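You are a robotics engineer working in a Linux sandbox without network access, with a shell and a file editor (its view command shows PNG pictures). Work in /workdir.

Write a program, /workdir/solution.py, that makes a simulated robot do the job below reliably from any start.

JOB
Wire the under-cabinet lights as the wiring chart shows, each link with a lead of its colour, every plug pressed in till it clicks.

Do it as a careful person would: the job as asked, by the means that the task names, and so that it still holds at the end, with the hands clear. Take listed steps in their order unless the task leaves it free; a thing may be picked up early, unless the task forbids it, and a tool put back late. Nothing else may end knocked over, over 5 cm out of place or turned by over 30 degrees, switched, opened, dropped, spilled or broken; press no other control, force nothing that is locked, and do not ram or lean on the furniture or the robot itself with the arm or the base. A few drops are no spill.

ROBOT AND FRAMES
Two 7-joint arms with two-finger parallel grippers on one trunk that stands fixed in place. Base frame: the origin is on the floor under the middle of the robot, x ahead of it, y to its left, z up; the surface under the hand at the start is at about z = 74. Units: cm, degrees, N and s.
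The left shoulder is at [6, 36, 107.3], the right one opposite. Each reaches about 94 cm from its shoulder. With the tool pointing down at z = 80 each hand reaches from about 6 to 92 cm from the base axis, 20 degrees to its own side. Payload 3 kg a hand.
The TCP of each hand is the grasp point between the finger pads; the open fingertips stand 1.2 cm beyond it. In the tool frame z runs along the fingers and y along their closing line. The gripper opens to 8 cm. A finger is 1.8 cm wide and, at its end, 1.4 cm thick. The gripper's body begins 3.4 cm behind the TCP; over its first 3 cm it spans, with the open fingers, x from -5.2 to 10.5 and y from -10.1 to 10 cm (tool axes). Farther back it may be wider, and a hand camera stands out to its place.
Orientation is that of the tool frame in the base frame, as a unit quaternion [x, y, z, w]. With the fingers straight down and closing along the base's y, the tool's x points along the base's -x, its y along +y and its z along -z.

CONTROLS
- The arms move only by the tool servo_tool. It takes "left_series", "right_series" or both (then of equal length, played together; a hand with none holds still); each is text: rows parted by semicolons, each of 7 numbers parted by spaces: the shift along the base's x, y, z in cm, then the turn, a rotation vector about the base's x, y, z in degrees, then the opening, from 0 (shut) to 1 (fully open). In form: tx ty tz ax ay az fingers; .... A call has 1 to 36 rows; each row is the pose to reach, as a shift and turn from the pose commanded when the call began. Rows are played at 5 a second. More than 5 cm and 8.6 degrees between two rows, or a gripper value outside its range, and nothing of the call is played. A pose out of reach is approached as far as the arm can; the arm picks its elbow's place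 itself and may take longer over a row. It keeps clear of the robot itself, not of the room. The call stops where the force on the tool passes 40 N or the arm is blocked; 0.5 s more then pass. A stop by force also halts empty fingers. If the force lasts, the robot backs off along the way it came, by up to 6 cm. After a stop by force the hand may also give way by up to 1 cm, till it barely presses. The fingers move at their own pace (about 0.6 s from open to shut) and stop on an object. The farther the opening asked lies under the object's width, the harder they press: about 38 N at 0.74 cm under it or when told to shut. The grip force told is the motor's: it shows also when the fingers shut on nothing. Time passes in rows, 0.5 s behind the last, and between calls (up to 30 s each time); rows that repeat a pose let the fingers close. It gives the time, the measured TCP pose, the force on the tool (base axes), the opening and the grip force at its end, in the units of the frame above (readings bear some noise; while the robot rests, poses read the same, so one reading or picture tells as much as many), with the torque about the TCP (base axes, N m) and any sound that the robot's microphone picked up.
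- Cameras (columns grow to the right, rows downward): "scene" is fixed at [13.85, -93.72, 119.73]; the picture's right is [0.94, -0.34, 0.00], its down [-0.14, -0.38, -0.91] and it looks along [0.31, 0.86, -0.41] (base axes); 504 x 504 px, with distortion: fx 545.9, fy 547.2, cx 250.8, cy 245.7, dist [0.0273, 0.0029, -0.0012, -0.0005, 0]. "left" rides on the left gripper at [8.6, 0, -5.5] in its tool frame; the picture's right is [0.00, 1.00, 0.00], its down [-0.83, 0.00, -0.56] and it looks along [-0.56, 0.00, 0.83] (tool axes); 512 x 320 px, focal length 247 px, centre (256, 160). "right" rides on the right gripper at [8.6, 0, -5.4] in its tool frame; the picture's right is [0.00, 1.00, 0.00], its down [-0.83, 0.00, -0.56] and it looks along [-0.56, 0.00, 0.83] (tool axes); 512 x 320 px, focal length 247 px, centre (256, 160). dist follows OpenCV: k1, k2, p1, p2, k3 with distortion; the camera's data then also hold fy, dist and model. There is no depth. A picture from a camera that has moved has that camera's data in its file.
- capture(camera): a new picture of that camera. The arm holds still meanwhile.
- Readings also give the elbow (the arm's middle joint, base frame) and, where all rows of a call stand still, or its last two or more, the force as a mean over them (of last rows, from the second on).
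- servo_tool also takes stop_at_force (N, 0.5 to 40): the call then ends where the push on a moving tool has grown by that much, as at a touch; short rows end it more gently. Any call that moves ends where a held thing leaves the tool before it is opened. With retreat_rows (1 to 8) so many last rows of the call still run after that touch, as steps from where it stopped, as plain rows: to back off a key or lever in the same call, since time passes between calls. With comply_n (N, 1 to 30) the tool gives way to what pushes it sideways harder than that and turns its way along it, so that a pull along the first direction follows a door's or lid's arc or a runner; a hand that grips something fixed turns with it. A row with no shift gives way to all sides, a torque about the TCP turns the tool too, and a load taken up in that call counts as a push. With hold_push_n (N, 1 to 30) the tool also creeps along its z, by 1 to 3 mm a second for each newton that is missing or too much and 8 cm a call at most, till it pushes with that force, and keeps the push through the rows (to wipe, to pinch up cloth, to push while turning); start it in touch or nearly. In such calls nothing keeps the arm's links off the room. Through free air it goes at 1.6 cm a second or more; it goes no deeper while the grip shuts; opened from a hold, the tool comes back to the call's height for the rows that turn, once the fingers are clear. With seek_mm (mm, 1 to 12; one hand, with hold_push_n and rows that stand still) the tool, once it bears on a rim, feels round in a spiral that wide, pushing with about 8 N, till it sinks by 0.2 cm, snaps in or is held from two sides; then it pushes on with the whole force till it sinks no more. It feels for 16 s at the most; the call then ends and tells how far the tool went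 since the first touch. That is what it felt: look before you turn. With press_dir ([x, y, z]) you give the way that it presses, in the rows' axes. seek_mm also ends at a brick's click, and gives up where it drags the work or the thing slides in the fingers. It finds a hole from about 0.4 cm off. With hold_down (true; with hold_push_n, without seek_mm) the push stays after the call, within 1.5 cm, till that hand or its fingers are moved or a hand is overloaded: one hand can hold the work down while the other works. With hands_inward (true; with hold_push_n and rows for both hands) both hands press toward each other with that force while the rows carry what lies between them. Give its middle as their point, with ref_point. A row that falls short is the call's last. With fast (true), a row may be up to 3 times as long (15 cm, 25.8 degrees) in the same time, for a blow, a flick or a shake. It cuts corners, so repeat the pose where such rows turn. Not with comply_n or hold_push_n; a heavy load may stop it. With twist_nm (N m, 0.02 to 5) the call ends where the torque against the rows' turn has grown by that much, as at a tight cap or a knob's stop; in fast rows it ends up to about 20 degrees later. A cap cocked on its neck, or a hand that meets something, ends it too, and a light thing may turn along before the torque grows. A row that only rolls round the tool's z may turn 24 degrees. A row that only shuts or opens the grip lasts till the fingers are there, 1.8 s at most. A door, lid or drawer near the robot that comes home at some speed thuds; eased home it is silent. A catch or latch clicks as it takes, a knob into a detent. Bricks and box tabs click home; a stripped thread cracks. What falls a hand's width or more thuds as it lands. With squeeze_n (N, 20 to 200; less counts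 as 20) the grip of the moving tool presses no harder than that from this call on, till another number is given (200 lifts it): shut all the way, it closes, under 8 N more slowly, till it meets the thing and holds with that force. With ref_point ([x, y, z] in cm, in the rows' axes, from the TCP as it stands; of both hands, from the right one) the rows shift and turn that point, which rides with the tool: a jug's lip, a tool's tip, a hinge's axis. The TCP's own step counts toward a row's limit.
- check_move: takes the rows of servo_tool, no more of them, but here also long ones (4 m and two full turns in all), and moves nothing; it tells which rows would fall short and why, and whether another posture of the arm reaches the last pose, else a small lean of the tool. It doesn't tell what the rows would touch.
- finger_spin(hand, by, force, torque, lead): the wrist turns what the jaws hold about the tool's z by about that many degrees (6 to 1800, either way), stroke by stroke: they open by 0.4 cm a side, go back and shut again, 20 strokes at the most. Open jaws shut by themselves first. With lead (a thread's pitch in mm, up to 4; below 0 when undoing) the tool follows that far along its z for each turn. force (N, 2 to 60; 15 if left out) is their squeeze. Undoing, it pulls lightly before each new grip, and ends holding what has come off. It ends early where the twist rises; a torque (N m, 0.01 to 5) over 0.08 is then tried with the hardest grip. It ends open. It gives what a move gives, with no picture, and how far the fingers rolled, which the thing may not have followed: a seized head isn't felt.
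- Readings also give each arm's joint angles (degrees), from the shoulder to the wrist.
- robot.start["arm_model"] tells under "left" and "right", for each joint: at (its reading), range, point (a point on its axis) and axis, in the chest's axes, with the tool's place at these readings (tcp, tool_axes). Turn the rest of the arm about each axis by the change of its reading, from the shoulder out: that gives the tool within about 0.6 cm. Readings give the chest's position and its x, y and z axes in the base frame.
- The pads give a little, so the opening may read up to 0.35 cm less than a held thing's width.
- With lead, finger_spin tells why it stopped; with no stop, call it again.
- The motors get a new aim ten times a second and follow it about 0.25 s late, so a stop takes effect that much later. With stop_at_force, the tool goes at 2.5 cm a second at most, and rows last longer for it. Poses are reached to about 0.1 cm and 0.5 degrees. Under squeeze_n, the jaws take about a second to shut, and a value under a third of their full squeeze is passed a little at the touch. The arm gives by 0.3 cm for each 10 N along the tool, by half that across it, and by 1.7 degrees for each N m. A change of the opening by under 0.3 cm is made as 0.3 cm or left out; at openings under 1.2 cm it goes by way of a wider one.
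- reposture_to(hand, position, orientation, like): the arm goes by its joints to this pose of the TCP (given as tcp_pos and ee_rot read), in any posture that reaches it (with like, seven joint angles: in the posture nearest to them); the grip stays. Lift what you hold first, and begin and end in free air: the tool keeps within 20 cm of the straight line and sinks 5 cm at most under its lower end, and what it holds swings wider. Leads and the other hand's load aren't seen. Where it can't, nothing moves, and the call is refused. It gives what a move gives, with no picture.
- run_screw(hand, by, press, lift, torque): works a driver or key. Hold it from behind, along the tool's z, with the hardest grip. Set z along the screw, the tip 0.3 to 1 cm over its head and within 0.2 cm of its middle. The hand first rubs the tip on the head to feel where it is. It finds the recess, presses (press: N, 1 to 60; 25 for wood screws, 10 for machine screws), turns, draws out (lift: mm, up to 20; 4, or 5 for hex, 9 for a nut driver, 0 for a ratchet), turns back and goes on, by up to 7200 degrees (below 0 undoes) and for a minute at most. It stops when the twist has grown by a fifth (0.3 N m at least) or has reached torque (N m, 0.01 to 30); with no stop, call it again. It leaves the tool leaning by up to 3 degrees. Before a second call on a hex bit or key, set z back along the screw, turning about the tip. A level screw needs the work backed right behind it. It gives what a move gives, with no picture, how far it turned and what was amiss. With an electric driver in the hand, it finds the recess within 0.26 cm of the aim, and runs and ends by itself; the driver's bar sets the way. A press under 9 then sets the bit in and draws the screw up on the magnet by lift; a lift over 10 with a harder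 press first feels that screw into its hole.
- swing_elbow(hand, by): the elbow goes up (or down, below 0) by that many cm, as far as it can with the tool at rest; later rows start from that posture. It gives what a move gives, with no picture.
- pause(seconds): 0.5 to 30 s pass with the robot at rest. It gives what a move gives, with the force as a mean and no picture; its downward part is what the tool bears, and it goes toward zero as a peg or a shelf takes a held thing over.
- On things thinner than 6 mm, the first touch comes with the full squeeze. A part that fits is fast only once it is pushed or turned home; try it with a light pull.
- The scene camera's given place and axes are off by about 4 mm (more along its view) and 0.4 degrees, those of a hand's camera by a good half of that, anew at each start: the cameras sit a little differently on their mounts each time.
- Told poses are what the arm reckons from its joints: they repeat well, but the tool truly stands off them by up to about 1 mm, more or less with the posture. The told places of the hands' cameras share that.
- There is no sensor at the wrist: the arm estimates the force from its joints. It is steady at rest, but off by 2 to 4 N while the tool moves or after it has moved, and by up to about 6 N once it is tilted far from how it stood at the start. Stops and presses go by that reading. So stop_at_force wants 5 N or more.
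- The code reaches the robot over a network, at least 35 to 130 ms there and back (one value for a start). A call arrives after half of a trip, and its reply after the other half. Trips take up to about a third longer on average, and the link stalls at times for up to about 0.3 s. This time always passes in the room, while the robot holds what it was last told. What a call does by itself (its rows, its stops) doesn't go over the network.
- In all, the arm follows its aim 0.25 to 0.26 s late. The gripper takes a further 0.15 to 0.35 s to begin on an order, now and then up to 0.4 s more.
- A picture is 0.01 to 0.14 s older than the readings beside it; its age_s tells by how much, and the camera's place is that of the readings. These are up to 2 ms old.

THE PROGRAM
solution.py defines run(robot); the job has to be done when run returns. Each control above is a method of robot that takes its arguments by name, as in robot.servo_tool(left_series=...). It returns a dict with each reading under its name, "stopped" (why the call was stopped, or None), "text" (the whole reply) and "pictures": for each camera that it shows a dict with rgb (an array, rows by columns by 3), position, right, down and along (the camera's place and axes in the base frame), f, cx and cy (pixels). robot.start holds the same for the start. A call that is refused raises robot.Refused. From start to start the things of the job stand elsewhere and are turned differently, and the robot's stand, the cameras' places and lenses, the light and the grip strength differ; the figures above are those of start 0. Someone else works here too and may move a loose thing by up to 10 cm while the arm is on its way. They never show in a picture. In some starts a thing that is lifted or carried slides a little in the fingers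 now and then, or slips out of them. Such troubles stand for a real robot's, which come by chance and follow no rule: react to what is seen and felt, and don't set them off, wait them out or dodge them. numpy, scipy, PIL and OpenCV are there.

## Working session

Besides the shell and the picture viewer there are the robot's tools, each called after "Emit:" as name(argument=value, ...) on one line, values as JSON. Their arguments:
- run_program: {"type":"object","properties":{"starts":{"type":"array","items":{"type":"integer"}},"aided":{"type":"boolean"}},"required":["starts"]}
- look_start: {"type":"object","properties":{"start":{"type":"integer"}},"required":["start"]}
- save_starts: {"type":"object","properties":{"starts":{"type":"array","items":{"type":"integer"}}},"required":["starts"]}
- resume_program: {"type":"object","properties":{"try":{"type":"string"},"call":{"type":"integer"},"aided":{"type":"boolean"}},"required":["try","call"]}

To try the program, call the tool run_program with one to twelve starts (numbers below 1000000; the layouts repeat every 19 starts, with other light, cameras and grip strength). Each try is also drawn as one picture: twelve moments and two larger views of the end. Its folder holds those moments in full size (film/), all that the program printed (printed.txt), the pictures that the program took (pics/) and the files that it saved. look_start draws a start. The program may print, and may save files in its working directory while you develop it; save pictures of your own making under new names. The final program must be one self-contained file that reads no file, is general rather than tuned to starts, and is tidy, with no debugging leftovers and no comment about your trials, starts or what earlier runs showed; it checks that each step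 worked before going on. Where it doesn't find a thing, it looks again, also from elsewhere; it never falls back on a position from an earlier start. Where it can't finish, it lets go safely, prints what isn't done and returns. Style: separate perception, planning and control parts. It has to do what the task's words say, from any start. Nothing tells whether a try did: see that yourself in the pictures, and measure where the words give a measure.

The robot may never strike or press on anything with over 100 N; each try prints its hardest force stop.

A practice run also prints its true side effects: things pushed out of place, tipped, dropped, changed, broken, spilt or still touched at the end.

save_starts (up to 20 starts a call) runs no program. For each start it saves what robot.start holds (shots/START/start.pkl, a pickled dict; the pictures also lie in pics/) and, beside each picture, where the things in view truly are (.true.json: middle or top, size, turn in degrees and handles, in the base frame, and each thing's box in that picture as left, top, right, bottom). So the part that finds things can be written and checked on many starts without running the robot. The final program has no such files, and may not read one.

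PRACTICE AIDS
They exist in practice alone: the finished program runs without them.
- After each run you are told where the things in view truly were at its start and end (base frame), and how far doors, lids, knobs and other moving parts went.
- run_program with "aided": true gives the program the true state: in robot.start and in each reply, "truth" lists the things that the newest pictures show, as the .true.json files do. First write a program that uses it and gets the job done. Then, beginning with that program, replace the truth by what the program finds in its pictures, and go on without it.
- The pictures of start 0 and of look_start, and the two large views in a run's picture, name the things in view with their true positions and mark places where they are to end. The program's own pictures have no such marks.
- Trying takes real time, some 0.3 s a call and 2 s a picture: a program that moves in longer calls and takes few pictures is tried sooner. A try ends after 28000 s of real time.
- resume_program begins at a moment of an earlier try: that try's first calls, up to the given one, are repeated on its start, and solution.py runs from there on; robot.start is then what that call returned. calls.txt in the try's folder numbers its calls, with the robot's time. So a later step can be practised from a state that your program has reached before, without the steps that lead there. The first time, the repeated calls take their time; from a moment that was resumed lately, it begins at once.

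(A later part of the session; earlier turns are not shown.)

View /workdir/tmp/v1.png

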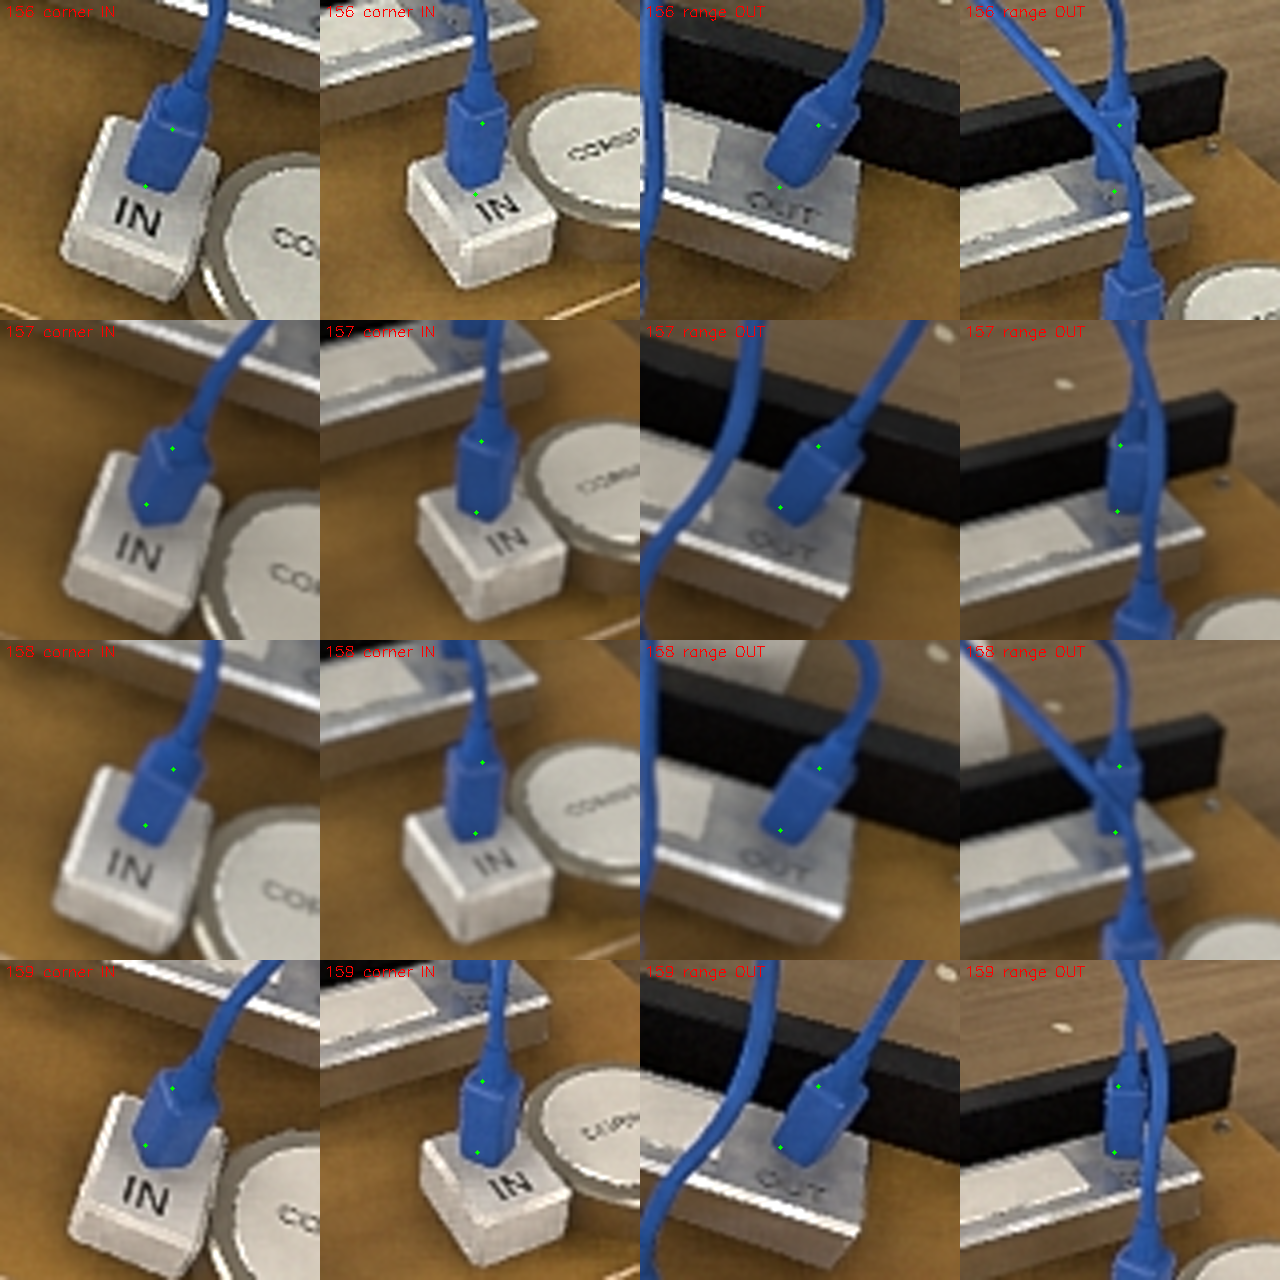

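View /workdir/tmp/v2.png

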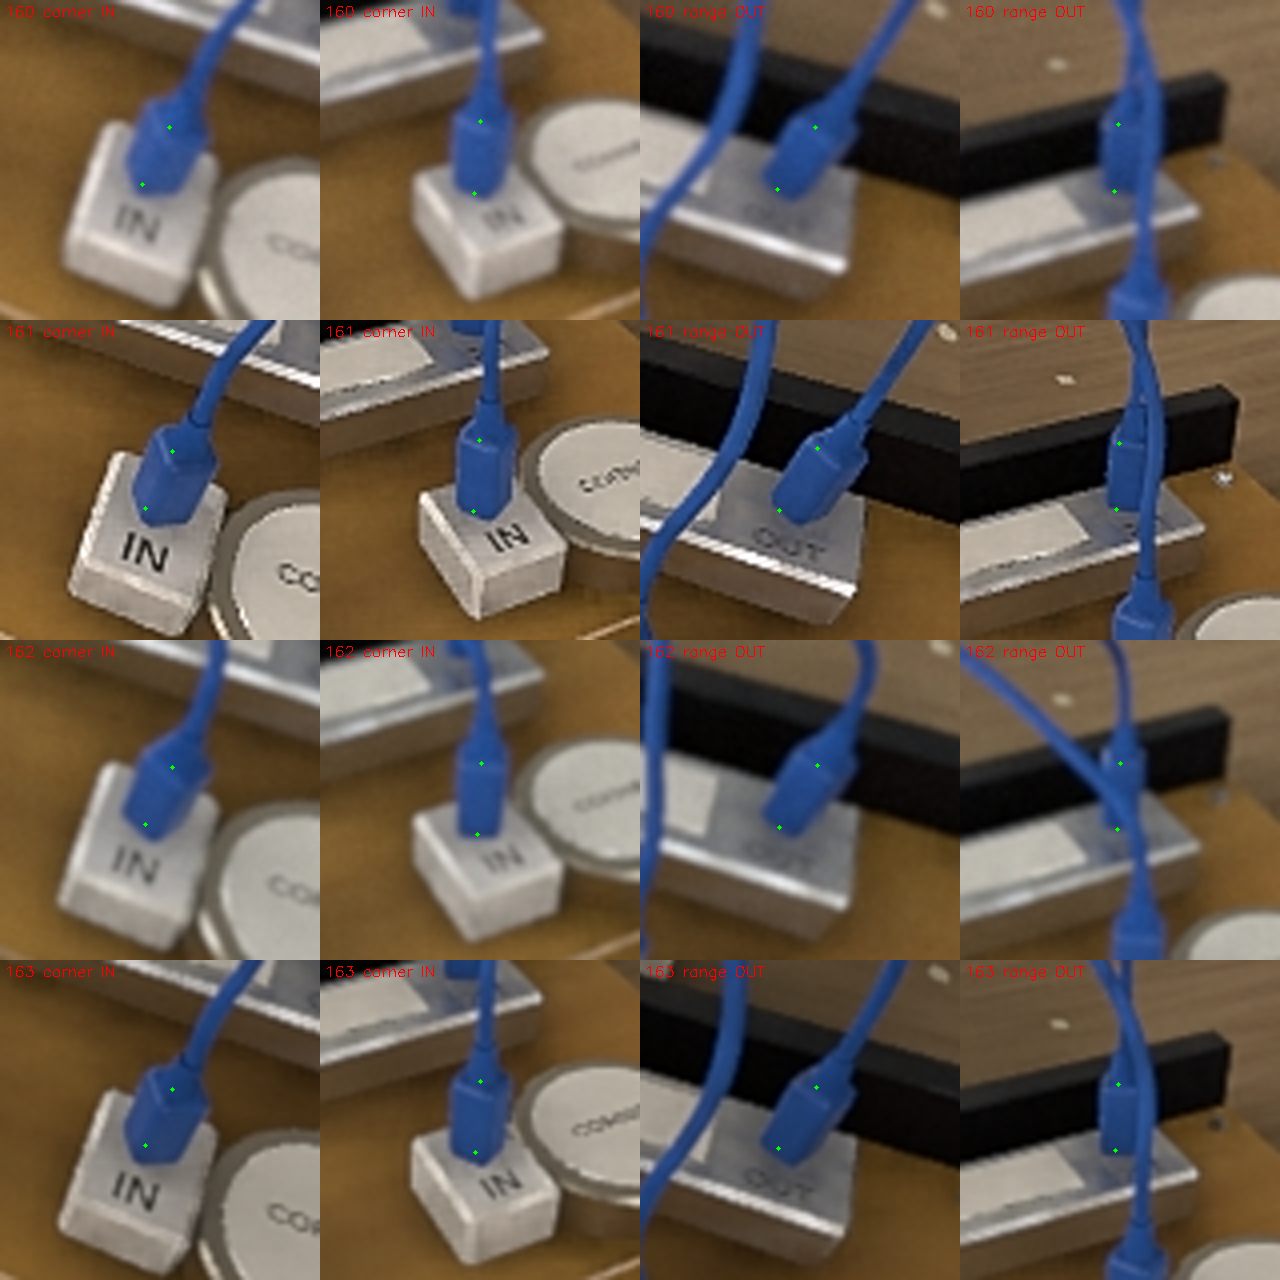

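View /workdir/tmp/v3.png

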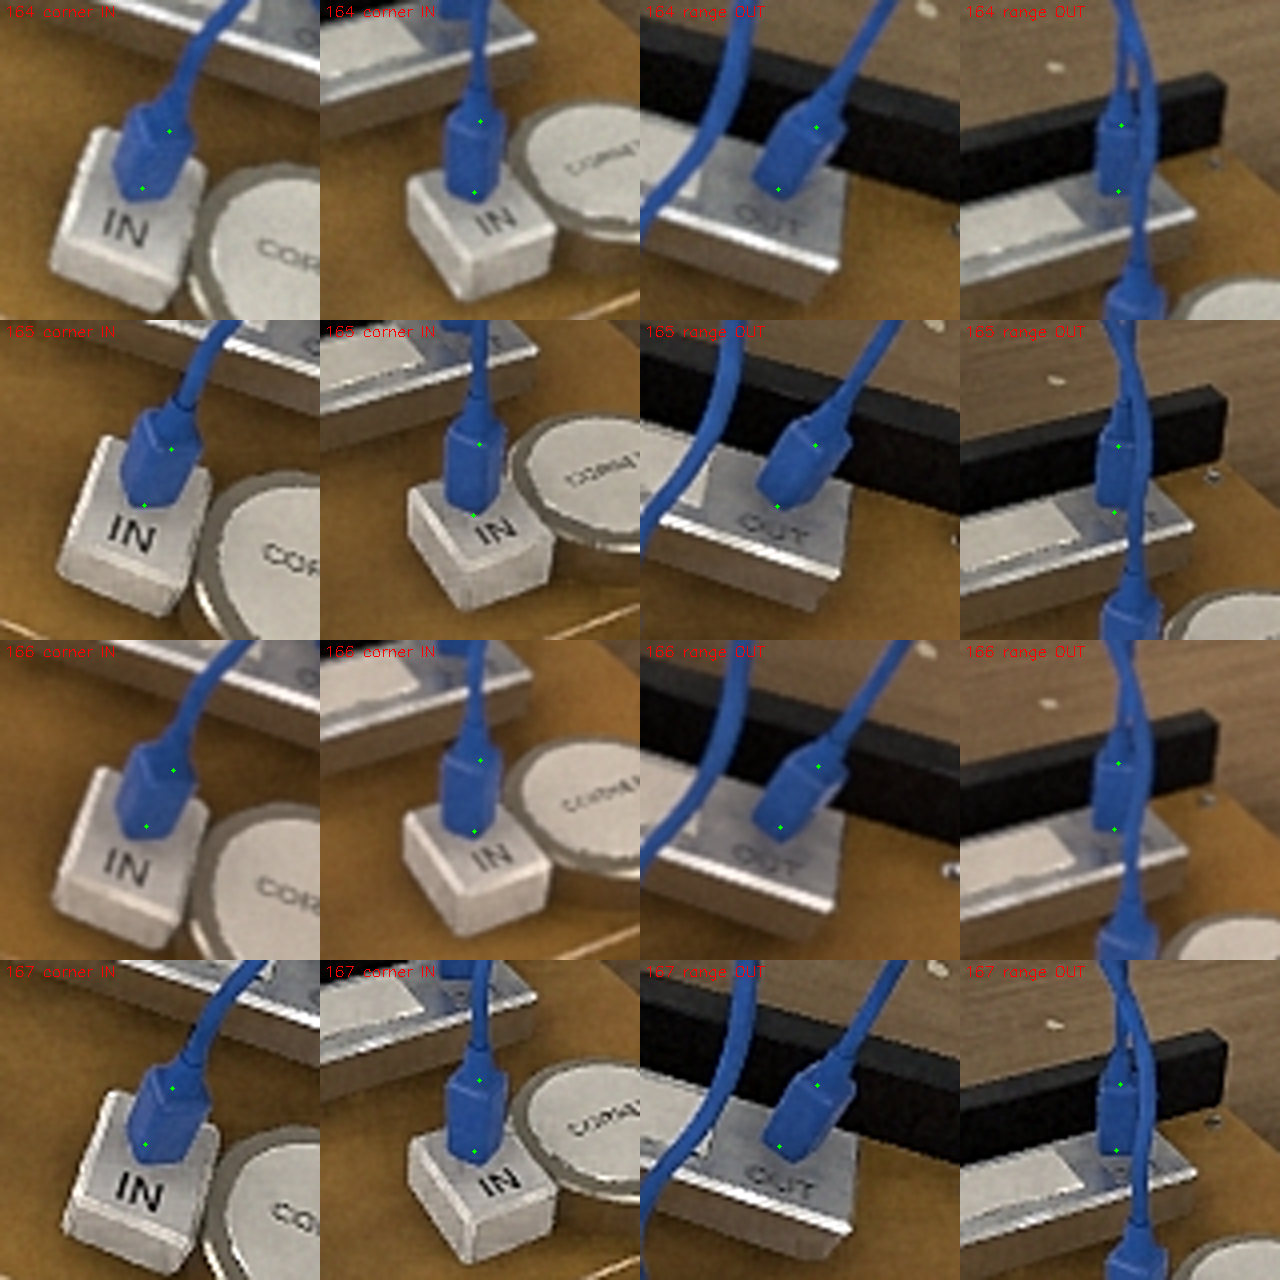

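Emit:
run_program(starts=[168,169,170,171,172,173,174,175,176,181,185,188])

```text
start 168: the program ran to its end; ended at 881 s after 351 calls; force stops 0; side effects: none; picture: runs/057_start168/film.png
truly, at the start (base frame, cm): black link lead middle [39.1, 24.0, 74.3]; black barrel plug middle [47.2, 27.1, 74.6], turned -84.0 degrees; black barrel plug middle [47.7, 22.6, 74.6], turned -84.0 degrees; red link lead middle [38.0, 11.1, 74.4]; red barrel plug middle [46.7, 11.7, 74.6], turned -101.0 degrees; red barrel plug middle [45.7, 7.3, 74.7], turned -101.0 degrees; white link lead middle [45.3, 6.5, 74.3]; white barrel plug middle [53.1, 10.3, 74.6], turned -79.0 degrees; white barrel plug middle [54.0, 5.9, 74.6], turned -79.0 degrees; white link lead middle [46.4, -0.3, 74.3]; white barrel plug middle [55.1, -0.8, 74.6], turned -108.0 degrees; white barrel plug middle [53.7, -5.1, 74.6], turned -108.0 degrees; white link lead middle [47.7, -40.4, 74.3]; white barrel plug middle [56.3, -39.0, 74.6], turned -95.0 degrees; white barrel plug middle [55.9, -43.4, 74.6], turned -95.0 degrees; blue link lead middle [35.5, -20.4, 74.3]
truly, at the end (base frame, cm): red barrel plug middle [63.9, 1.8, 79.9], turned 90.0 degrees; white link lead middle [63.5, -14.4, 87.1]; white barrel plug middle [63.9, -10.8, 79.8], turned 140.0 degrees; white barrel plug middle [63.9, -19.2, 79.2], turned 91.0 degrees; white link lead middle [67.8, -12.0, 83.3]; white barrel plug middle [63.9, -6.6, 79.8], turned -161.0 degrees; white barrel plug middle [71.9, -11.0, 79.2], turned 90.0 degrees; white barrel plug middle [71.9, 3.0, 79.2], turned 80.0 degrees; white barrel plug middle [63.9, -2.3, 79.9], turned 40.0 degrees; blue link lead middle [68.7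, -34.7, 87.3]; blue barrel plug middle [71.9, -37.0, 79.2], turned 150.0 degrees; blue barrel plug middle [63.9, -33.2, 79.2], turned 30.0 degrees; leg socket middle [40.5, -66.1, 76.3], turned -90.0 degrees; leg socket middle [40.5, -77.6, 76.3], turned -90.0 degrees; leg socket middle [49.3, -66.1, 76.3], turned -90.0 degrees; leg socket middle [49.3, -77.6, 76.3], turned -90.0 degrees

start 169: the program ran to its end; ended at 1063 s after 418 calls; force stops 0; side effects: none; picture: runs/057_start169/film.png
truly, at the start (base frame, cm): black link lead middle [41.8, 37.4, 74.3]; black barrel plug middle [50.5, 37.5, 74.6], turned -105.0 degrees; black barrel plug middle [49.4, 33.1, 74.6], turned -105.0 degrees; red link lead middle [38.3, 22.7, 74.3]; red barrel plug middle [45.2, 28.0, 74.6], turned -67.0 degrees; red barrel plug middle [47.0, 23.9, 74.6], turned -67.0 degrees; white link lead middle [40.1, 13.4, 74.3]; white barrel plug middle [48.8, 13.9, 74.6], turned -101.0 degrees; white barrel plug middle [47.9, 9.5, 74.7], turned -101.0 degrees; white link lead middle [48.3, 10.1, 74.3]; white barrel plug middle [56.9, 8.4, 74.6], turned -115.0 degrees; white barrel plug middle [55.0, 4.4, 74.6], turned -115.0 degrees; white link lead middle [44.4, -29.6, 74.3]; white barrel plug middle [52.2, -25.6, 74.6], turned -78.0 degrees; white barrel plug middle [53.1, -30.0, 74.6], turned -77.0 degrees; blue link lead middle [39.7, -17.9, 74.3]
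truly, at the end (base frame, cm): black link lead middle [65.2, 30.3, 87.5]; black barrel plug middle [64.0, 33.5, 80.2], turned 140.0 degrees; black barrel plug middle [63.9, 26.3, 79.8], turned 71.0 degrees; red link lead middle [63.8, 16.4, 87.4]; red barrel plug middle [63.9, 19.7, 79.8], turned 150.0 degrees; red barrel plug middle [63.9, 11.8, 79.8], turned 70.0 degrees; white link lead middle [65.7, 2.0, 84.5]; white barrel plug middle [63.9, 3.4, 79.8], turned -150.0 degrees; white barrel plug middle [71.9, -1.0, 79.2], turned 51.0 degrees; white link lead middle [67.7, 13.7, 83.2]; white barrel plug middle [71.9, 13.0, 79.3], turned 80.0 degrees; white barrel plug middle [63.9, 7.6, 79.8], turned 30.0 degrees; white link lead middle [61.9, -4.7, 87.4]; white barrel plug middle [63.9, -0.8, 79.8], turned -159.0 degrees; white barrel plug middle [63.9, -9.2, 79.2], turned -80.0 degrees; blue link lead middle [68.7, -24.7, 87.3]

start 170: the program ran to its end; ended at 907 s after 364 calls; force stops 0; side effects: none; picture: runs/057_start170/film.png
truly, at the start (base frame, cm): black link lead middle [39.7, 26.1, 74.3]; black barrel plug middle [47.2, 30.6, 74.6], turned -74.0 degrees; black barrel plug middle [48.4, 26.3, 74.6], turned -74.0 degrees; red link lead middle [53.7, 19.1, 74.3]; red barrel plug middle [60.5, 24.5, 74.6], turned -66.0 degrees; red barrel plug middle [62.4, 20.3, 74.6], turned -66.0 degrees; white link lead middle [45.1, 8.5, 74.3]; white barrel plug middle [53.8, 8.3, 74.6], turned -106.0 degrees; white barrel plug middle [52.6, 4.0, 74.6], turned -106.0 degrees; white link lead middle [48.5, -3.9, 74.3]; white barrel plug middle [57.0, -5.6, 74.6], turned -116.0 degrees; white barrel plug middle [55.1, -9.6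, 74.6], turned -116.0 degrees; white link lead middle [48.9, -26.9, 74.3]; white barrel plug middle [57.3, -29.3, 74.6], turned -121.0 degrees; white barrel plug middle [55.0, -33.1, 74.6], turned -120.0 degrees; blue link lead middle [51.1, -16.6, 74.3]
truly, at the end (base frame, cm): black link lead middle [69.0, 25.6, 87.7]; black barrel plug middle [68.9, 28.5, 80.2], turned 150.0 degrees; black barrel plug middle [68.9, 21.3, 79.8], turned 70.0 degrees; red link lead middle [69.3, 10.1, 88.0]; red barrel plug middle [68.9, 6.8, 79.8], turned 79.0 degrees; red barrel plug middle [68.9, 14.7, 79.8], turned -20.0 degrees; white link lead middle [72.7, 8.7, 83.0]; white barrel plug middle [77.0, 8.0, 79.2], turned 80.0 degrees; white barrel plug middle [68.9, 2.6, 79.8], turned 30.0 degrees; white link lead middle [72.8, -7.3, 83.6]; white barrel plug middle [68.9, -1.6, 79.8], turned 159.0 degrees; white barrel plug middle [76.9, -6.0, 79.2], turned 90.0 degrees; white link lead middle [68.4, -9.3, 87.2]; white barrel plug middle [68.9, -5.8, 79.8], turned 150.0 degrees; white barrel plug middle [68.9, -14.2, 79.2], turned 101.0 degrees; blue link lead middle [74.4, -27.9, 85.4]

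start 171: the program ran to its end; ended at 877 s after 359 calls; force stops 1, the hardest at 40 N; side effects: none; picture: runs/057_start171/film.png
truly, at the start (base frame, cm): black link lead middle [31.7, 18.5, 74.3]; black barrel plug middle [37.2, 25.3, 74.6], turned -54.0 degrees; black barrel plug middle [39.8, 21.6, 74.6], turned -54.0 degrees; red link lead middle [30.0, 6.7, 74.3]; red barrel plug middle [38.6, 7.8, 74.6], turned -97.0 degrees; red barrel plug middle [38.1, 3.4, 74.6], turned -97.0 degrees; white link lead middle [31.4, -2.5, 74.3]; white barrel plug middle [39.8, -5.0, 74.6], turned -121.0 degrees; white barrel plug middle [37.5, -8.8, 74.6], turned -121.0 degrees; white link lead middle [35.5, -18.9, 74.3]; white barrel plug middle [44.0, -16.8, 74.6], turned -91.0 degrees; white barrel plug middle [43.9, -21.3, 74.6], turned -91.0 degrees; white link lead middle [34.2, -43.2, 74.3]; white barrel plug middle [43.0, -42.8, 74.6], turned -102.0 degrees; white barrel plug middle [42.0, -47.2, 74.6], turned -102.0 degrees; blue link lead middle [38.9, -32.1, 74.3]
truly, at the end (base frame, cm): black link lead middle [55.3, 15.2, 87.5]; black barrel plug middle [53.9, 18.5, 80.2], turned 131.0 degrees; black barrel plug middle [53.9, 11.3, 79.8], turned 71.0 degrees; red link lead middle [53.9, 0.2, 88.0]; red barrel plug middle [53.9, -3.2, 79.8], turned 70.0 degrees; red barrel plug middle [53.9, 4.7, 79.8], turned -31.0 degrees; white link lead middle [57.7, -1.2, 83.6]; white barrel plug middle [62.0, -2.0, 79.3], turned 81.0 degrees; white barrel plug middle [53.9, -7.4, 79.8], turned 50.0 degrees; white link lead middle [59.6, -11.2, 84.4]; white barrel plug middle [61.9, -16.0, 79.3], turned 91.0 degrees; white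 barrel plug middle [53.9, -11.6, 79.9], turned -21.0 degrees; white link lead middle [53.1, -18.2, 86.2]; white barrel plug middle [53.9, -15.8, 79.8], turned 150.0 degrees; white barrel plug middle [53.9, -24.2, 79.2], turned 110.0 degrees; blue link lead middle [58.6, -39.9, 87.3]

start 172: the program ran to its end; ended at 877 s after 356 calls; force stops 0; side effects: none; picture: runs/057_start172/film.png
truly, at the start (base frame, cm): black link lead middle [43.3, 40.5, 74.3]; black barrel plug middle [51.8, 38.2, 74.6], turned -120.0 degrees; black barrel plug middle [49.5, 34.3, 74.6], turned -120.0 degrees; red link lead middle [40.3, 23.2, 74.3]; red barrel plug middle [49.0, 22.8, 74.6], turned -108.0 degrees; red barrel plug middle [47.6, 18.5, 74.6], turned -108.0 degrees; white link lead middle [41.1, 3.6, 74.3]; white barrel plug middle [46.5, 10.5, 74.6], turned -53.0 degrees; white barrel plug middle [49.2, 6.9, 74.6], turned -53.0 degrees; white link lead middle [39.7, -4.8, 74.3]; white barrel plug middle [47.9, -2.3, 74.6], turned -85.0 degrees; white barrel plug middle [48.3, -6.8, 74.6], turned -85.0 degrees; white link lead middle [37.4, -27.5, 74.3]; white barrel plug middle [45.0, -23.3, 74.6], turned -76.0 degrees; white barrel plug middle [46.1, -27.7, 74.6], turned -76.0 degrees; blue link lead middle [30.6, -11.8, 74.3]
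truly, at the end (base frame, cm): black link lead middle [58.4, 30.8, 87.7]; black barrel plug middle [58.9, 33.5, 80.2], turned 150.0 degrees; black barrel plug middle [58.8, 26.3, 79.9], turned 70.0 degrees; red link lead middle [58.4, 16.6, 87.3]; red barrel plug middle [58.9, 19.7, 79.8], turned 150.0 degrees; red barrel plug middle [58.8, 11.8, 79.9], turned 70.0 degrees; white link lead middle [62.8, -2.3, 84.2]; white barrel plug middle [58.9, 3.4, 79.8], turned 149.0 degrees; white barrel plug middle [66.9, -1.0, 79.2], turned 89.0 degrees; white link lead middle [59.5, -4.5, 87.2]; white barrel plug middle [58.9, -0.8, 79.8], turned 139.0 degrees; white barrel plug middle [58.9, -9.2, 79.2], turned 100.0 degrees; white link lead middle [62.6, 13.4, 82.8]; white barrel plug middle [66.9, 13.0, 79.2], turned 81.0 degrees; white barrel plug middle [58.9, 7.6, 79.8], turned -19.0 degrees; leg socket middle [35.5, -67.6, 76.3], turned -90.0 degrees

start 173: the program ran to its end; ended at 877 s after 360 calls; force stops 0; side effects: none; picture: runs/057_start173/film.png
truly, at the start (base frame, cm): black link lead middle [33.5, 29.3, 74.3]; black barrel plug middle [42.2, 28.7, 74.6], turned -109.0 degrees; black barrel plug middle [40.7, 24.4, 74.6], turned -109.0 degrees; red link lead middle [41.1, 11.1, 74.3]; red barrel plug middle [49.2, 14.3, 74.6], turned -83.0 degrees; red barrel plug middle [49.8, 9.9, 74.6], turned -83.0 degrees; white link lead middle [40.8, 3.3, 74.3]; white barrel plug middle [49.5, 2.9, 74.6], turned -107.0 degrees; white barrel plug middle [48.2, -1.4, 74.6], turned -107.0 degrees; white link lead middle [49.1, -6.0, 74.3]; white barrel plug middle [57.5, -3.6, 74.6], turned -89.0 degrees; white barrel plug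 middle [57.6, -8.1, 74.6], turned -89.0 degrees; white link lead middle [39.0, -33.4, 74.3]; white barrel plug middle [46.4, -28.6, 74.6], turned -72.0 degrees; white barrel plug middle [47.8, -32.9, 74.6], turned -72.0 degrees; blue link lead middle [36.0, -16.9, 74.3]
truly, at the end (base frame, cm): black link lead middle [64.8, 19.0, 88.2]; black barrel plug middle [63.9, 16.3, 79.8], turned 71.0 degrees; black barrel plug middle [63.9, 23.5, 80.2], turned 40.0 degrees; red link lead middle [63.0, 6.7, 87.4]; red barrel plug middle [63.9, 9.6, 79.9], turned 150.0 degrees; red barrel plug middle [63.8, 1.8, 79.8], turned 80.0 degrees; white link lead middle [67.6, 3.4, 82.7]; white barrel plug middle [63.8, -2.4, 79.9], turned -19.0 degrees; white link lead middle [60.8, -13.5, 85.5]; blue link lead middle [68.6, -34.8, 87.3]; blue barrel plug middle [71.9, -37.0, 79.2], turned 149.0 degrees; blue barrel plug middle [63.9, -33.2, 79.2], turned 30.0 degrees; leg socket middle [40.5, -66.1, 76.3], turned -90.0 degrees; leg socket middle [40.5, -77.6, 76.3], turned -90.0 degrees; leg socket middle [49.3, -66.1, 76.3], turned -90.0 degrees; leg socket middle [49.3, -77.6, 76.3], turned -90.0 degrees

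start 174: the program ran to its end; ended at 1336 s after 581 calls; force stops 0; side effects: none; picture: runs/057_start174/film.png
truly, at the start (base frame, cm): black link lead middle [39.9, 33.9, 74.3]; black barrel plug middle [48.7, 33.9, 74.6], turned -105.0 degrees; black barrel plug middle [47.5, 29.5, 74.6], turned -105.0 degrees; red link lead middle [45.5, 22.7, 74.3]; red barrel plug middle [54.2, 22.7, 74.6], turned -105.0 degrees; red barrel plug middle [53.0, 18.3, 74.6], turned -105.0 degrees; white link lead middle [50.8, 8.2, 74.3]; white barrel plug middle [59.1, 10.9, 74.6], turned -87.0 degrees; white barrel plug middle [59.3, 6.4, 74.6], turned -87.0 degrees; white link lead middle [51.1, -12.1, 74.3]; white barrel plug middle [58.0, -6.8, 74.6], turned -67.0 degrees; white barrel plug middle [59.7, -10.9, 74.6], turned -67.0 degrees; white link lead middle [43.6, -24.8, 74.3]; white barrel plug middle [52.2, -23.1, 74.6], turned -93.0 degrees; white barrel plug middle [51.9, -27.6, 74.6], turned -93.0 degrees; blue link lead middle [50.3, -21.3, 74.3]
truly, at the end (base frame, cm): black link lead middle [69.3, 25.5, 87.7]; black barrel plug middle [68.9, 28.5, 80.2], turned 141.0 degrees; black barrel plug middle [68.9, 21.3, 79.8], turned 70.0 degrees; red link lead middle [68.8, 11.3, 87.5]; red barrel plug middle [68.9, 14.7, 79.8], turned 150.0 degrees; red barrel plug middle [68.9, 6.8, 79.8], turned 90.0 degrees; white link lead middle [72.7, 8.7, 83.2]; white barrel plug middle [76.9, 8.0, 79.2], turned 79.0 degrees; white barrel plug middle [68.9, 2.6, 79.8], turned 30.0 degrees; white link lead middle [74.9, -0.9, 84.3]; white barrel plug middle [76.9, -6.0, 79.3], turned 90.0 degrees; white barrel plug middle [68.9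, -1.6, 79.9], turned 30.0 degrees; white link lead middle [68.1, -9.3, 87.1]; white barrel plug middle [68.9, -5.8, 79.8], turned 150.0 degrees; white barrel plug middle [68.9, -14.2, 79.2], turned 91.0 degrees; blue link lead middle [71.3, -30.7, 83.0]
The blue link needs another try: something is in the fingers' way.
The blue link needs another try: something is in the fingers' way.
The blue link needs another try: something is in the fingers' way.

start 175: the program ran to its end; ended at 865 s after 347 calls; force stops 0; side effects: none; picture: runs/057_start175/film.png
truly, at the start (base frame, cm): black link lead middle [51.7, 34.7, 74.3]; black barrel plug middle [60.4, 35.4, 74.6], turned -100.0 degrees; black barrel plug middle [59.7, 31.0, 74.6], turned -100.0 degrees; red link lead middle [52.3, 15.1, 74.5]; red barrel plug middle [61.0, 17.2, 74.6], turned -91.0 degrees; red barrel plug middle [60.5, 12.1, 74.7], turned -94.0 degrees; white link lead middle [53.1, 10.2, 74.3]; white barrel plug middle [61.5, 7.6, 74.6], turned -121.0 degrees; white barrel plug middle [59.1, 3.8, 74.6], turned -121.0 degrees; white link lead middle [50.7, -11.6, 74.3]; white barrel plug middle [59.4, -10.5, 74.6], turned -97.0 degrees; white barrel plug middle [58.8, -14.9, 74.6], turned -97.0 degrees; white link lead middle [44.9, -41.8, 74.3]; white barrel plug middle [50.6, -35.2, 74.6], turned -56.0 degrees; white barrel plug middle [53.1, -39.0, 74.6], turned -56.0 degrees; blue link lead middle [50.8, -25.0, 74.3]
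truly, at the end (base frame, cm): black link lead middle [70.5, 20.2, 87.4]; black barrel plug middle [68.9, 23.5, 80.2], turned 140.0 degrees; black barrel plug middle [68.9, 16.3, 79.8], turned 71.0 degrees; red link lead middle [68.5, 6.4, 87.4]; red barrel plug middle [68.9, 9.7, 79.8], turned 150.0 degrees; red barrel plug middle [68.9, 1.8, 79.8], turned 91.0 degrees; white link lead middle [67.6, -14.0, 87.0]; white barrel plug middle [68.9, -10.8, 79.8], turned 151.0 degrees; white barrel plug middle [68.9, -19.2, 79.2], turned 100.0 degrees; white link lead middle [74.6, -5.7, 83.7]; white barrel plug middle [76.9, -11.0, 79.2], turned 91.0 degrees; white barrel plug middle [68.9, -6.6, 79.8], turned 30.0 degrees; white link lead middle [72.7, 3.7, 83.1]; white barrel plug middle [76.9, 3.0, 79.2], turned 81.0 degrees; white barrel plug middle [68.9, -2.4, 79.8], turned 30.0 degrees; blue link lead middle [74.6, -32.9, 85.0]

start 176: the program ran to its end; ended at 908 s after 357 calls; force stops 0; side effects: none; picture: runs/057_start176/film.png
truly, at the start (base frame, cm): black link lead middle [35.6, 27.0, 74.3]; black barrel plug middle [43.4, 31.1, 74.6], turned -77.0 degrees; black barrel plug middle [44.4, 26.7, 74.6], turned -77.0 degrees; red link lead middle [40.2, 11.7, 74.3]; red barrel plug middle [47.6, 16.2, 74.6], turned -74.0 degrees; red barrel plug middle [48.9, 11.8, 74.6], turned -74.0 degrees; white link lead middle [42.8, 3.8, 74.3]; white barrel plug middle [51.5, 4.5, 74.6], turned -100.0 degrees; white barrel plug middle [50.7, 0.1, 74.6], turned -100.0 degrees; white link lead middle [37.4, -10.8, 74.3]; white barrel plug middle [45.2, -6.7, 74.6], turned -77.0 degrees; white barrel plug middle [46.2, -11.1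, 74.6], turned -77.0 degrees; white link lead middle [39.1, -37.2, 74.3]; white barrel plug middle [47.8, -37.7, 74.6], turned -108.0 degrees; white barrel plug middle [46.4, -42.0, 74.6], turned -108.0 degrees; blue link lead middle [43.6, -24.2, 74.3]
truly, at the end (base frame, cm): black link lead middle [57.5, 21.1, 87.4]; black barrel plug middle [58.9, 23.4, 80.2], turned 150.0 degrees; black barrel plug middle [58.8, 16.3, 79.9], turned 71.0 degrees; red link lead middle [58.0, 6.7, 87.3]; red barrel plug middle [58.9, 9.7, 79.8], turned 150.0 degrees; red barrel plug middle [58.8, 1.8, 79.9], turned 70.0 degrees; white link lead middle [64.7, -5.9, 84.1]; white barrel plug middle [66.9, -11.0, 79.3], turned 92.0 degrees; white barrel plug middle [58.9, -6.7, 79.9], turned 31.0 degrees; white link lead middle [62.7, 3.4, 82.7]; white barrel plug middle [66.9, 3.0, 79.2], turned 81.0 degrees; white barrel plug middle [58.9, -2.4, 79.8], turned -20.0 degrees; white link lead middle [56.6, -14.4, 86.8]; white barrel plug middle [58.9, -10.8, 79.8], turned -169.0 degrees; white barrel plug middle [58.9, -19.2, 79.3], turned -167.0 degrees; blue link lead middle [63.6, -34.8, 87.3]

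start 181: the program ran to its end; ended at 1014 s after 423 calls; force stops 0; side effects: none; picture: runs/057_start181/film.png
truly, at the start (base frame, cm): black link lead middle [41.7, 26.3, 74.5]; black barrel plug middle [48.3, 32.2, 74.6], turned -62.0 degrees; black barrel plug middle [49.9, 28.6, 74.6], turned -60.0 degrees; red link lead middle [43.5, 21.0, 74.4]; red barrel plug middle [52.1, 21.8, 74.6], turned -100.0 degrees; red barrel plug middle [51.5, 17.2, 74.6], turned -100.0 degrees; white link lead middle [50.5, -0.7, 74.3]; white barrel plug middle [57.3, 4.9, 74.6], turned -65.0 degrees; white barrel plug middle [59.2, 0.8, 74.6], turned -65.0 degrees; white link lead middle [53.0, -8.8, 75.0]; white barrel plug middle [61.5, -7.0, 74.6], turned -96.0 degrees; white barrel plug middle [61.0, -11.5, 74.6], turned -95.0 degrees; white link lead middle [53.1, -23.7, 74.3]; white barrel plug middle [61.3, -26.7, 74.6], turned -125.0 degrees; white barrel plug middle [58.7, -30.4, 74.6], turned -125.0 degrees; blue link lead middle [44.3, -11.3, 74.3]
truly, at the end (base frame, cm): black link lead middle [72.4, 24.9, 85.8]; black barrel plug middle [69.0, 28.4, 80.3], turned 150.0 degrees; black barrel plug middle [68.9, 21.3, 79.8], turned 71.0 degrees; red link lead middle [67.0, 12.9, 85.5]; red barrel plug middle [68.9, 14.7, 79.8], turned 151.0 degrees; red barrel plug middle [68.9, 6.8, 79.9], turned 91.0 degrees; white link lead middle [72.9, -7.3, 84.2]; white barrel plug middle [68.9, -1.6, 79.8], turned 150.0 degrees; white barrel plug middle [76.9, -6.0, 79.3], turned 89.0 degrees; white link lead middle [66.0, -8.6, 85.9]; white barrel plug middle [68.9, -5.8, 79.8], turned 151.0 degrees; white barrel plug middle [68.8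, -14.3, 79.3], turned 102.0 degrees; white link lead middle [72.6, 8.6, 83.3]; white barrel plug middle [76.9, 8.0, 79.2], turned 81.0 degrees; white barrel plug middle [68.9, 2.6, 79.8], turned 30.0 degrees; blue link lead middle [74.4, -27.9, 85.4]
The white link needs another try: something is in the fingers' way.
The black link needs another try: the plug is no longer where it was.

start 185: the program ran to its end; ended at 837 s after 350 calls; force stops 1, the hardest at 40 N; side effects: none; picture: runs/057_start185/film.png
truly, at the start (base frame, cm): black link lead middle [38.2, 24.0, 74.3]; black barrel plug middle [46.4, 27.1, 74.6], turned -84.0 degrees; black barrel plug middle [46.9, 22.6, 74.6], turned -84.0 degrees; red link lead middle [25.7, 4.1, 74.3]; red barrel plug middle [34.0, 6.5, 74.6], turned -88.0 degrees; red barrel plug middle [34.1, 2.0, 74.6], turned -88.0 degrees; white link lead middle [32.7, -6.8, 74.3]; white barrel plug middle [41.3, -5.5, 74.6], turned -96.0 degrees; white barrel plug middle [40.9, -9.9, 74.6], turned -96.0 degrees; white link lead middle [34.4, -19.5, 74.5]; white barrel plug middle [41.8, -15.1, 74.6], turned -72.0 degrees; white barrel plug middle [43.1, -18.8, 74.7], turned -72.0 degrees; white link lead middle [38.3, -39.5, 74.3]; white barrel plug middle [46.8, -37.3, 74.6], turned -90.0 degrees; white barrel plug middle [46.8, -41.8, 74.6], turned -90.0 degrees; blue link lead middle [37.2, -25.4, 74.3]
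truly, at the end (base frame, cm): black link lead middle [52.4, 16.4, 87.3]; black barrel plug middle [53.9, 18.5, 80.2], turned 151.0 degrees; black barrel plug middle [53.9, 11.3, 79.8], turned 90.0 degrees; red link lead middle [54.4, 1.2, 87.4]; red barrel plug middle [53.9, 4.7, 79.8], turned 140.0 degrees; red barrel plug middle [53.9, -3.2, 79.8], turned 80.0 degrees; white link lead middle [57.6, -1.5, 82.9]; white barrel plug middle [61.9, -2.0, 79.3], turned 80.0 degrees; white barrel plug middle [53.8, -7.4, 79.8], turned 29.0 degrees; white link lead middle [59.6, -10.8, 83.9]; white barrel plug middle [61.9, -16.0, 79.2], turned 89.0 degrees; white barrel plug middle [53.9, -11.6, 79.8], turned 30.0 degrees; white link lead middle [52.5, -18.9, 86.8]; white barrel plug middle [53.9, -15.8, 79.8], turned 150.0 degrees; white barrel plug middle [53.9, -24.2, 79.2], turned 80.0 degrees; blue link lead middle [58.4, -39.9, 87.4]

start 188: the program ran to its end; ended at 1090 s after 434 calls; force stops 0; side effects: none; picture: runs/057_start188/film.png
truly, at the start (base frame, cm): black link lead middle [41.8, 37.4, 74.3]; black barrel plug middle [50.5, 37.5, 74.6], turned -105.0 degrees; black barrel plug middle [49.4, 33.1, 74.6], turned -105.0 degrees; red link lead middle [38.3, 22.7, 74.3]; red barrel plug middle [45.2, 28.0, 74.6], turned -67.0 degrees; red barrel plug middle [47.0, 23.9, 74.6], turned -67.0 degrees; white link lead middle [40.1, 13.4, 74.3]; white barrel plug middle [48.8, 13.9, 74.6], turned -101.0 degrees; white barrel plug middle [47.9, 9.5, 74.7], turned -101.0 degrees; white link lead middle [48.3, 10.1, 74.3]; white barrel plug middle [56.9, 8.4, 74.6], turned -115.0 degrees; white barrel plug middle [55.0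, 4.4, 74.6], turned -115.0 degrees; white link lead middle [44.4, -29.6, 74.3]; white barrel plug middle [52.2, -25.6, 74.6], turned -78.0 degrees; white barrel plug middle [53.1, -30.0, 74.6], turned -77.0 degrees; blue link lead middle [39.7, -17.9, 74.3]
truly, at the end (base frame, cm): black link lead middle [64.7, 29.1, 88.2]; black barrel plug middle [63.9, 26.3, 79.8], turned 89.0 degrees; black barrel plug middle [63.9, 33.5, 80.2], turned 41.0 degrees; red link lead middle [62.1, 17.4, 86.6]; red barrel plug middle [63.9, 19.7, 79.8], turned 150.0 degrees; red barrel plug middle [63.9, 11.8, 79.8], turned 79.0 degrees; white link lead middle [66.8, 2.7, 83.1]; white barrel plug middle [63.8, 3.4, 79.9], turned -149.0 degrees; white barrel plug middle [71.9, -1.0, 79.2], turned 0.0 degrees; white link lead middle [67.7, 13.6, 83.1]; white barrel plug middle [71.9, 13.0, 79.2], turned 80.0 degrees; white barrel plug middle [63.9, 7.6, 79.8], turned 10.0 degrees; white link lead middle [63.9, -4.5, 87.1]; white barrel plug middle [63.9, -0.8, 79.8], turned 139.0 degrees; white barrel plug middle [63.9, -9.2, 79.2], turned 82.0 degrees; blue link lead middle [68.8, -24.6, 87.3]
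```

```bash
cd /workdir; python - <<'E'
import pickle
D=pickle.load(open('/workdir/tmp/layouts.pkl','rb')); print(sorted(D))
E
python tmp/t90.py 057 0 4; cp tmp/v.png tmp/v1.png; python tmp/t90.py 057 4 8; cp tmp/v.png tmp/v2.png; python tmp/t90.py 057 8 12; cp tmp/v.png tmp/v3.png
python - <<'E'
import glob,os,cv2,numpy as np
rows=[]
for r in (168,173):
    fs=sorted(glob.glob(f'/workdir/runs/057_start{r}/pics/*.png'),key=lambda f:int(os.path.basename(f).split('_')[0]))[-6:]
    ims=[]
    for f in fs:
        im=np.ascontiguousarray(cv2.imread(f)[::-1,::-1]); cv2.putText(im,f'{r} '+os.path.basename(f)[:-4],(4,314),0,0.5,(0,255,255),1); ims.append(im)
    rows+=[np.hstack(ims[:3]),np.hstack(ims[3:])]
cv2.imwrite('/workdir/tmp/v4.png',np.vstack(rows))
E
```

```text
[0, 1, 2, 3, 4, 5, 6, 7, 8, 9, 10, 11, 12, 13, 14, 15, 16, 17, 18]
```

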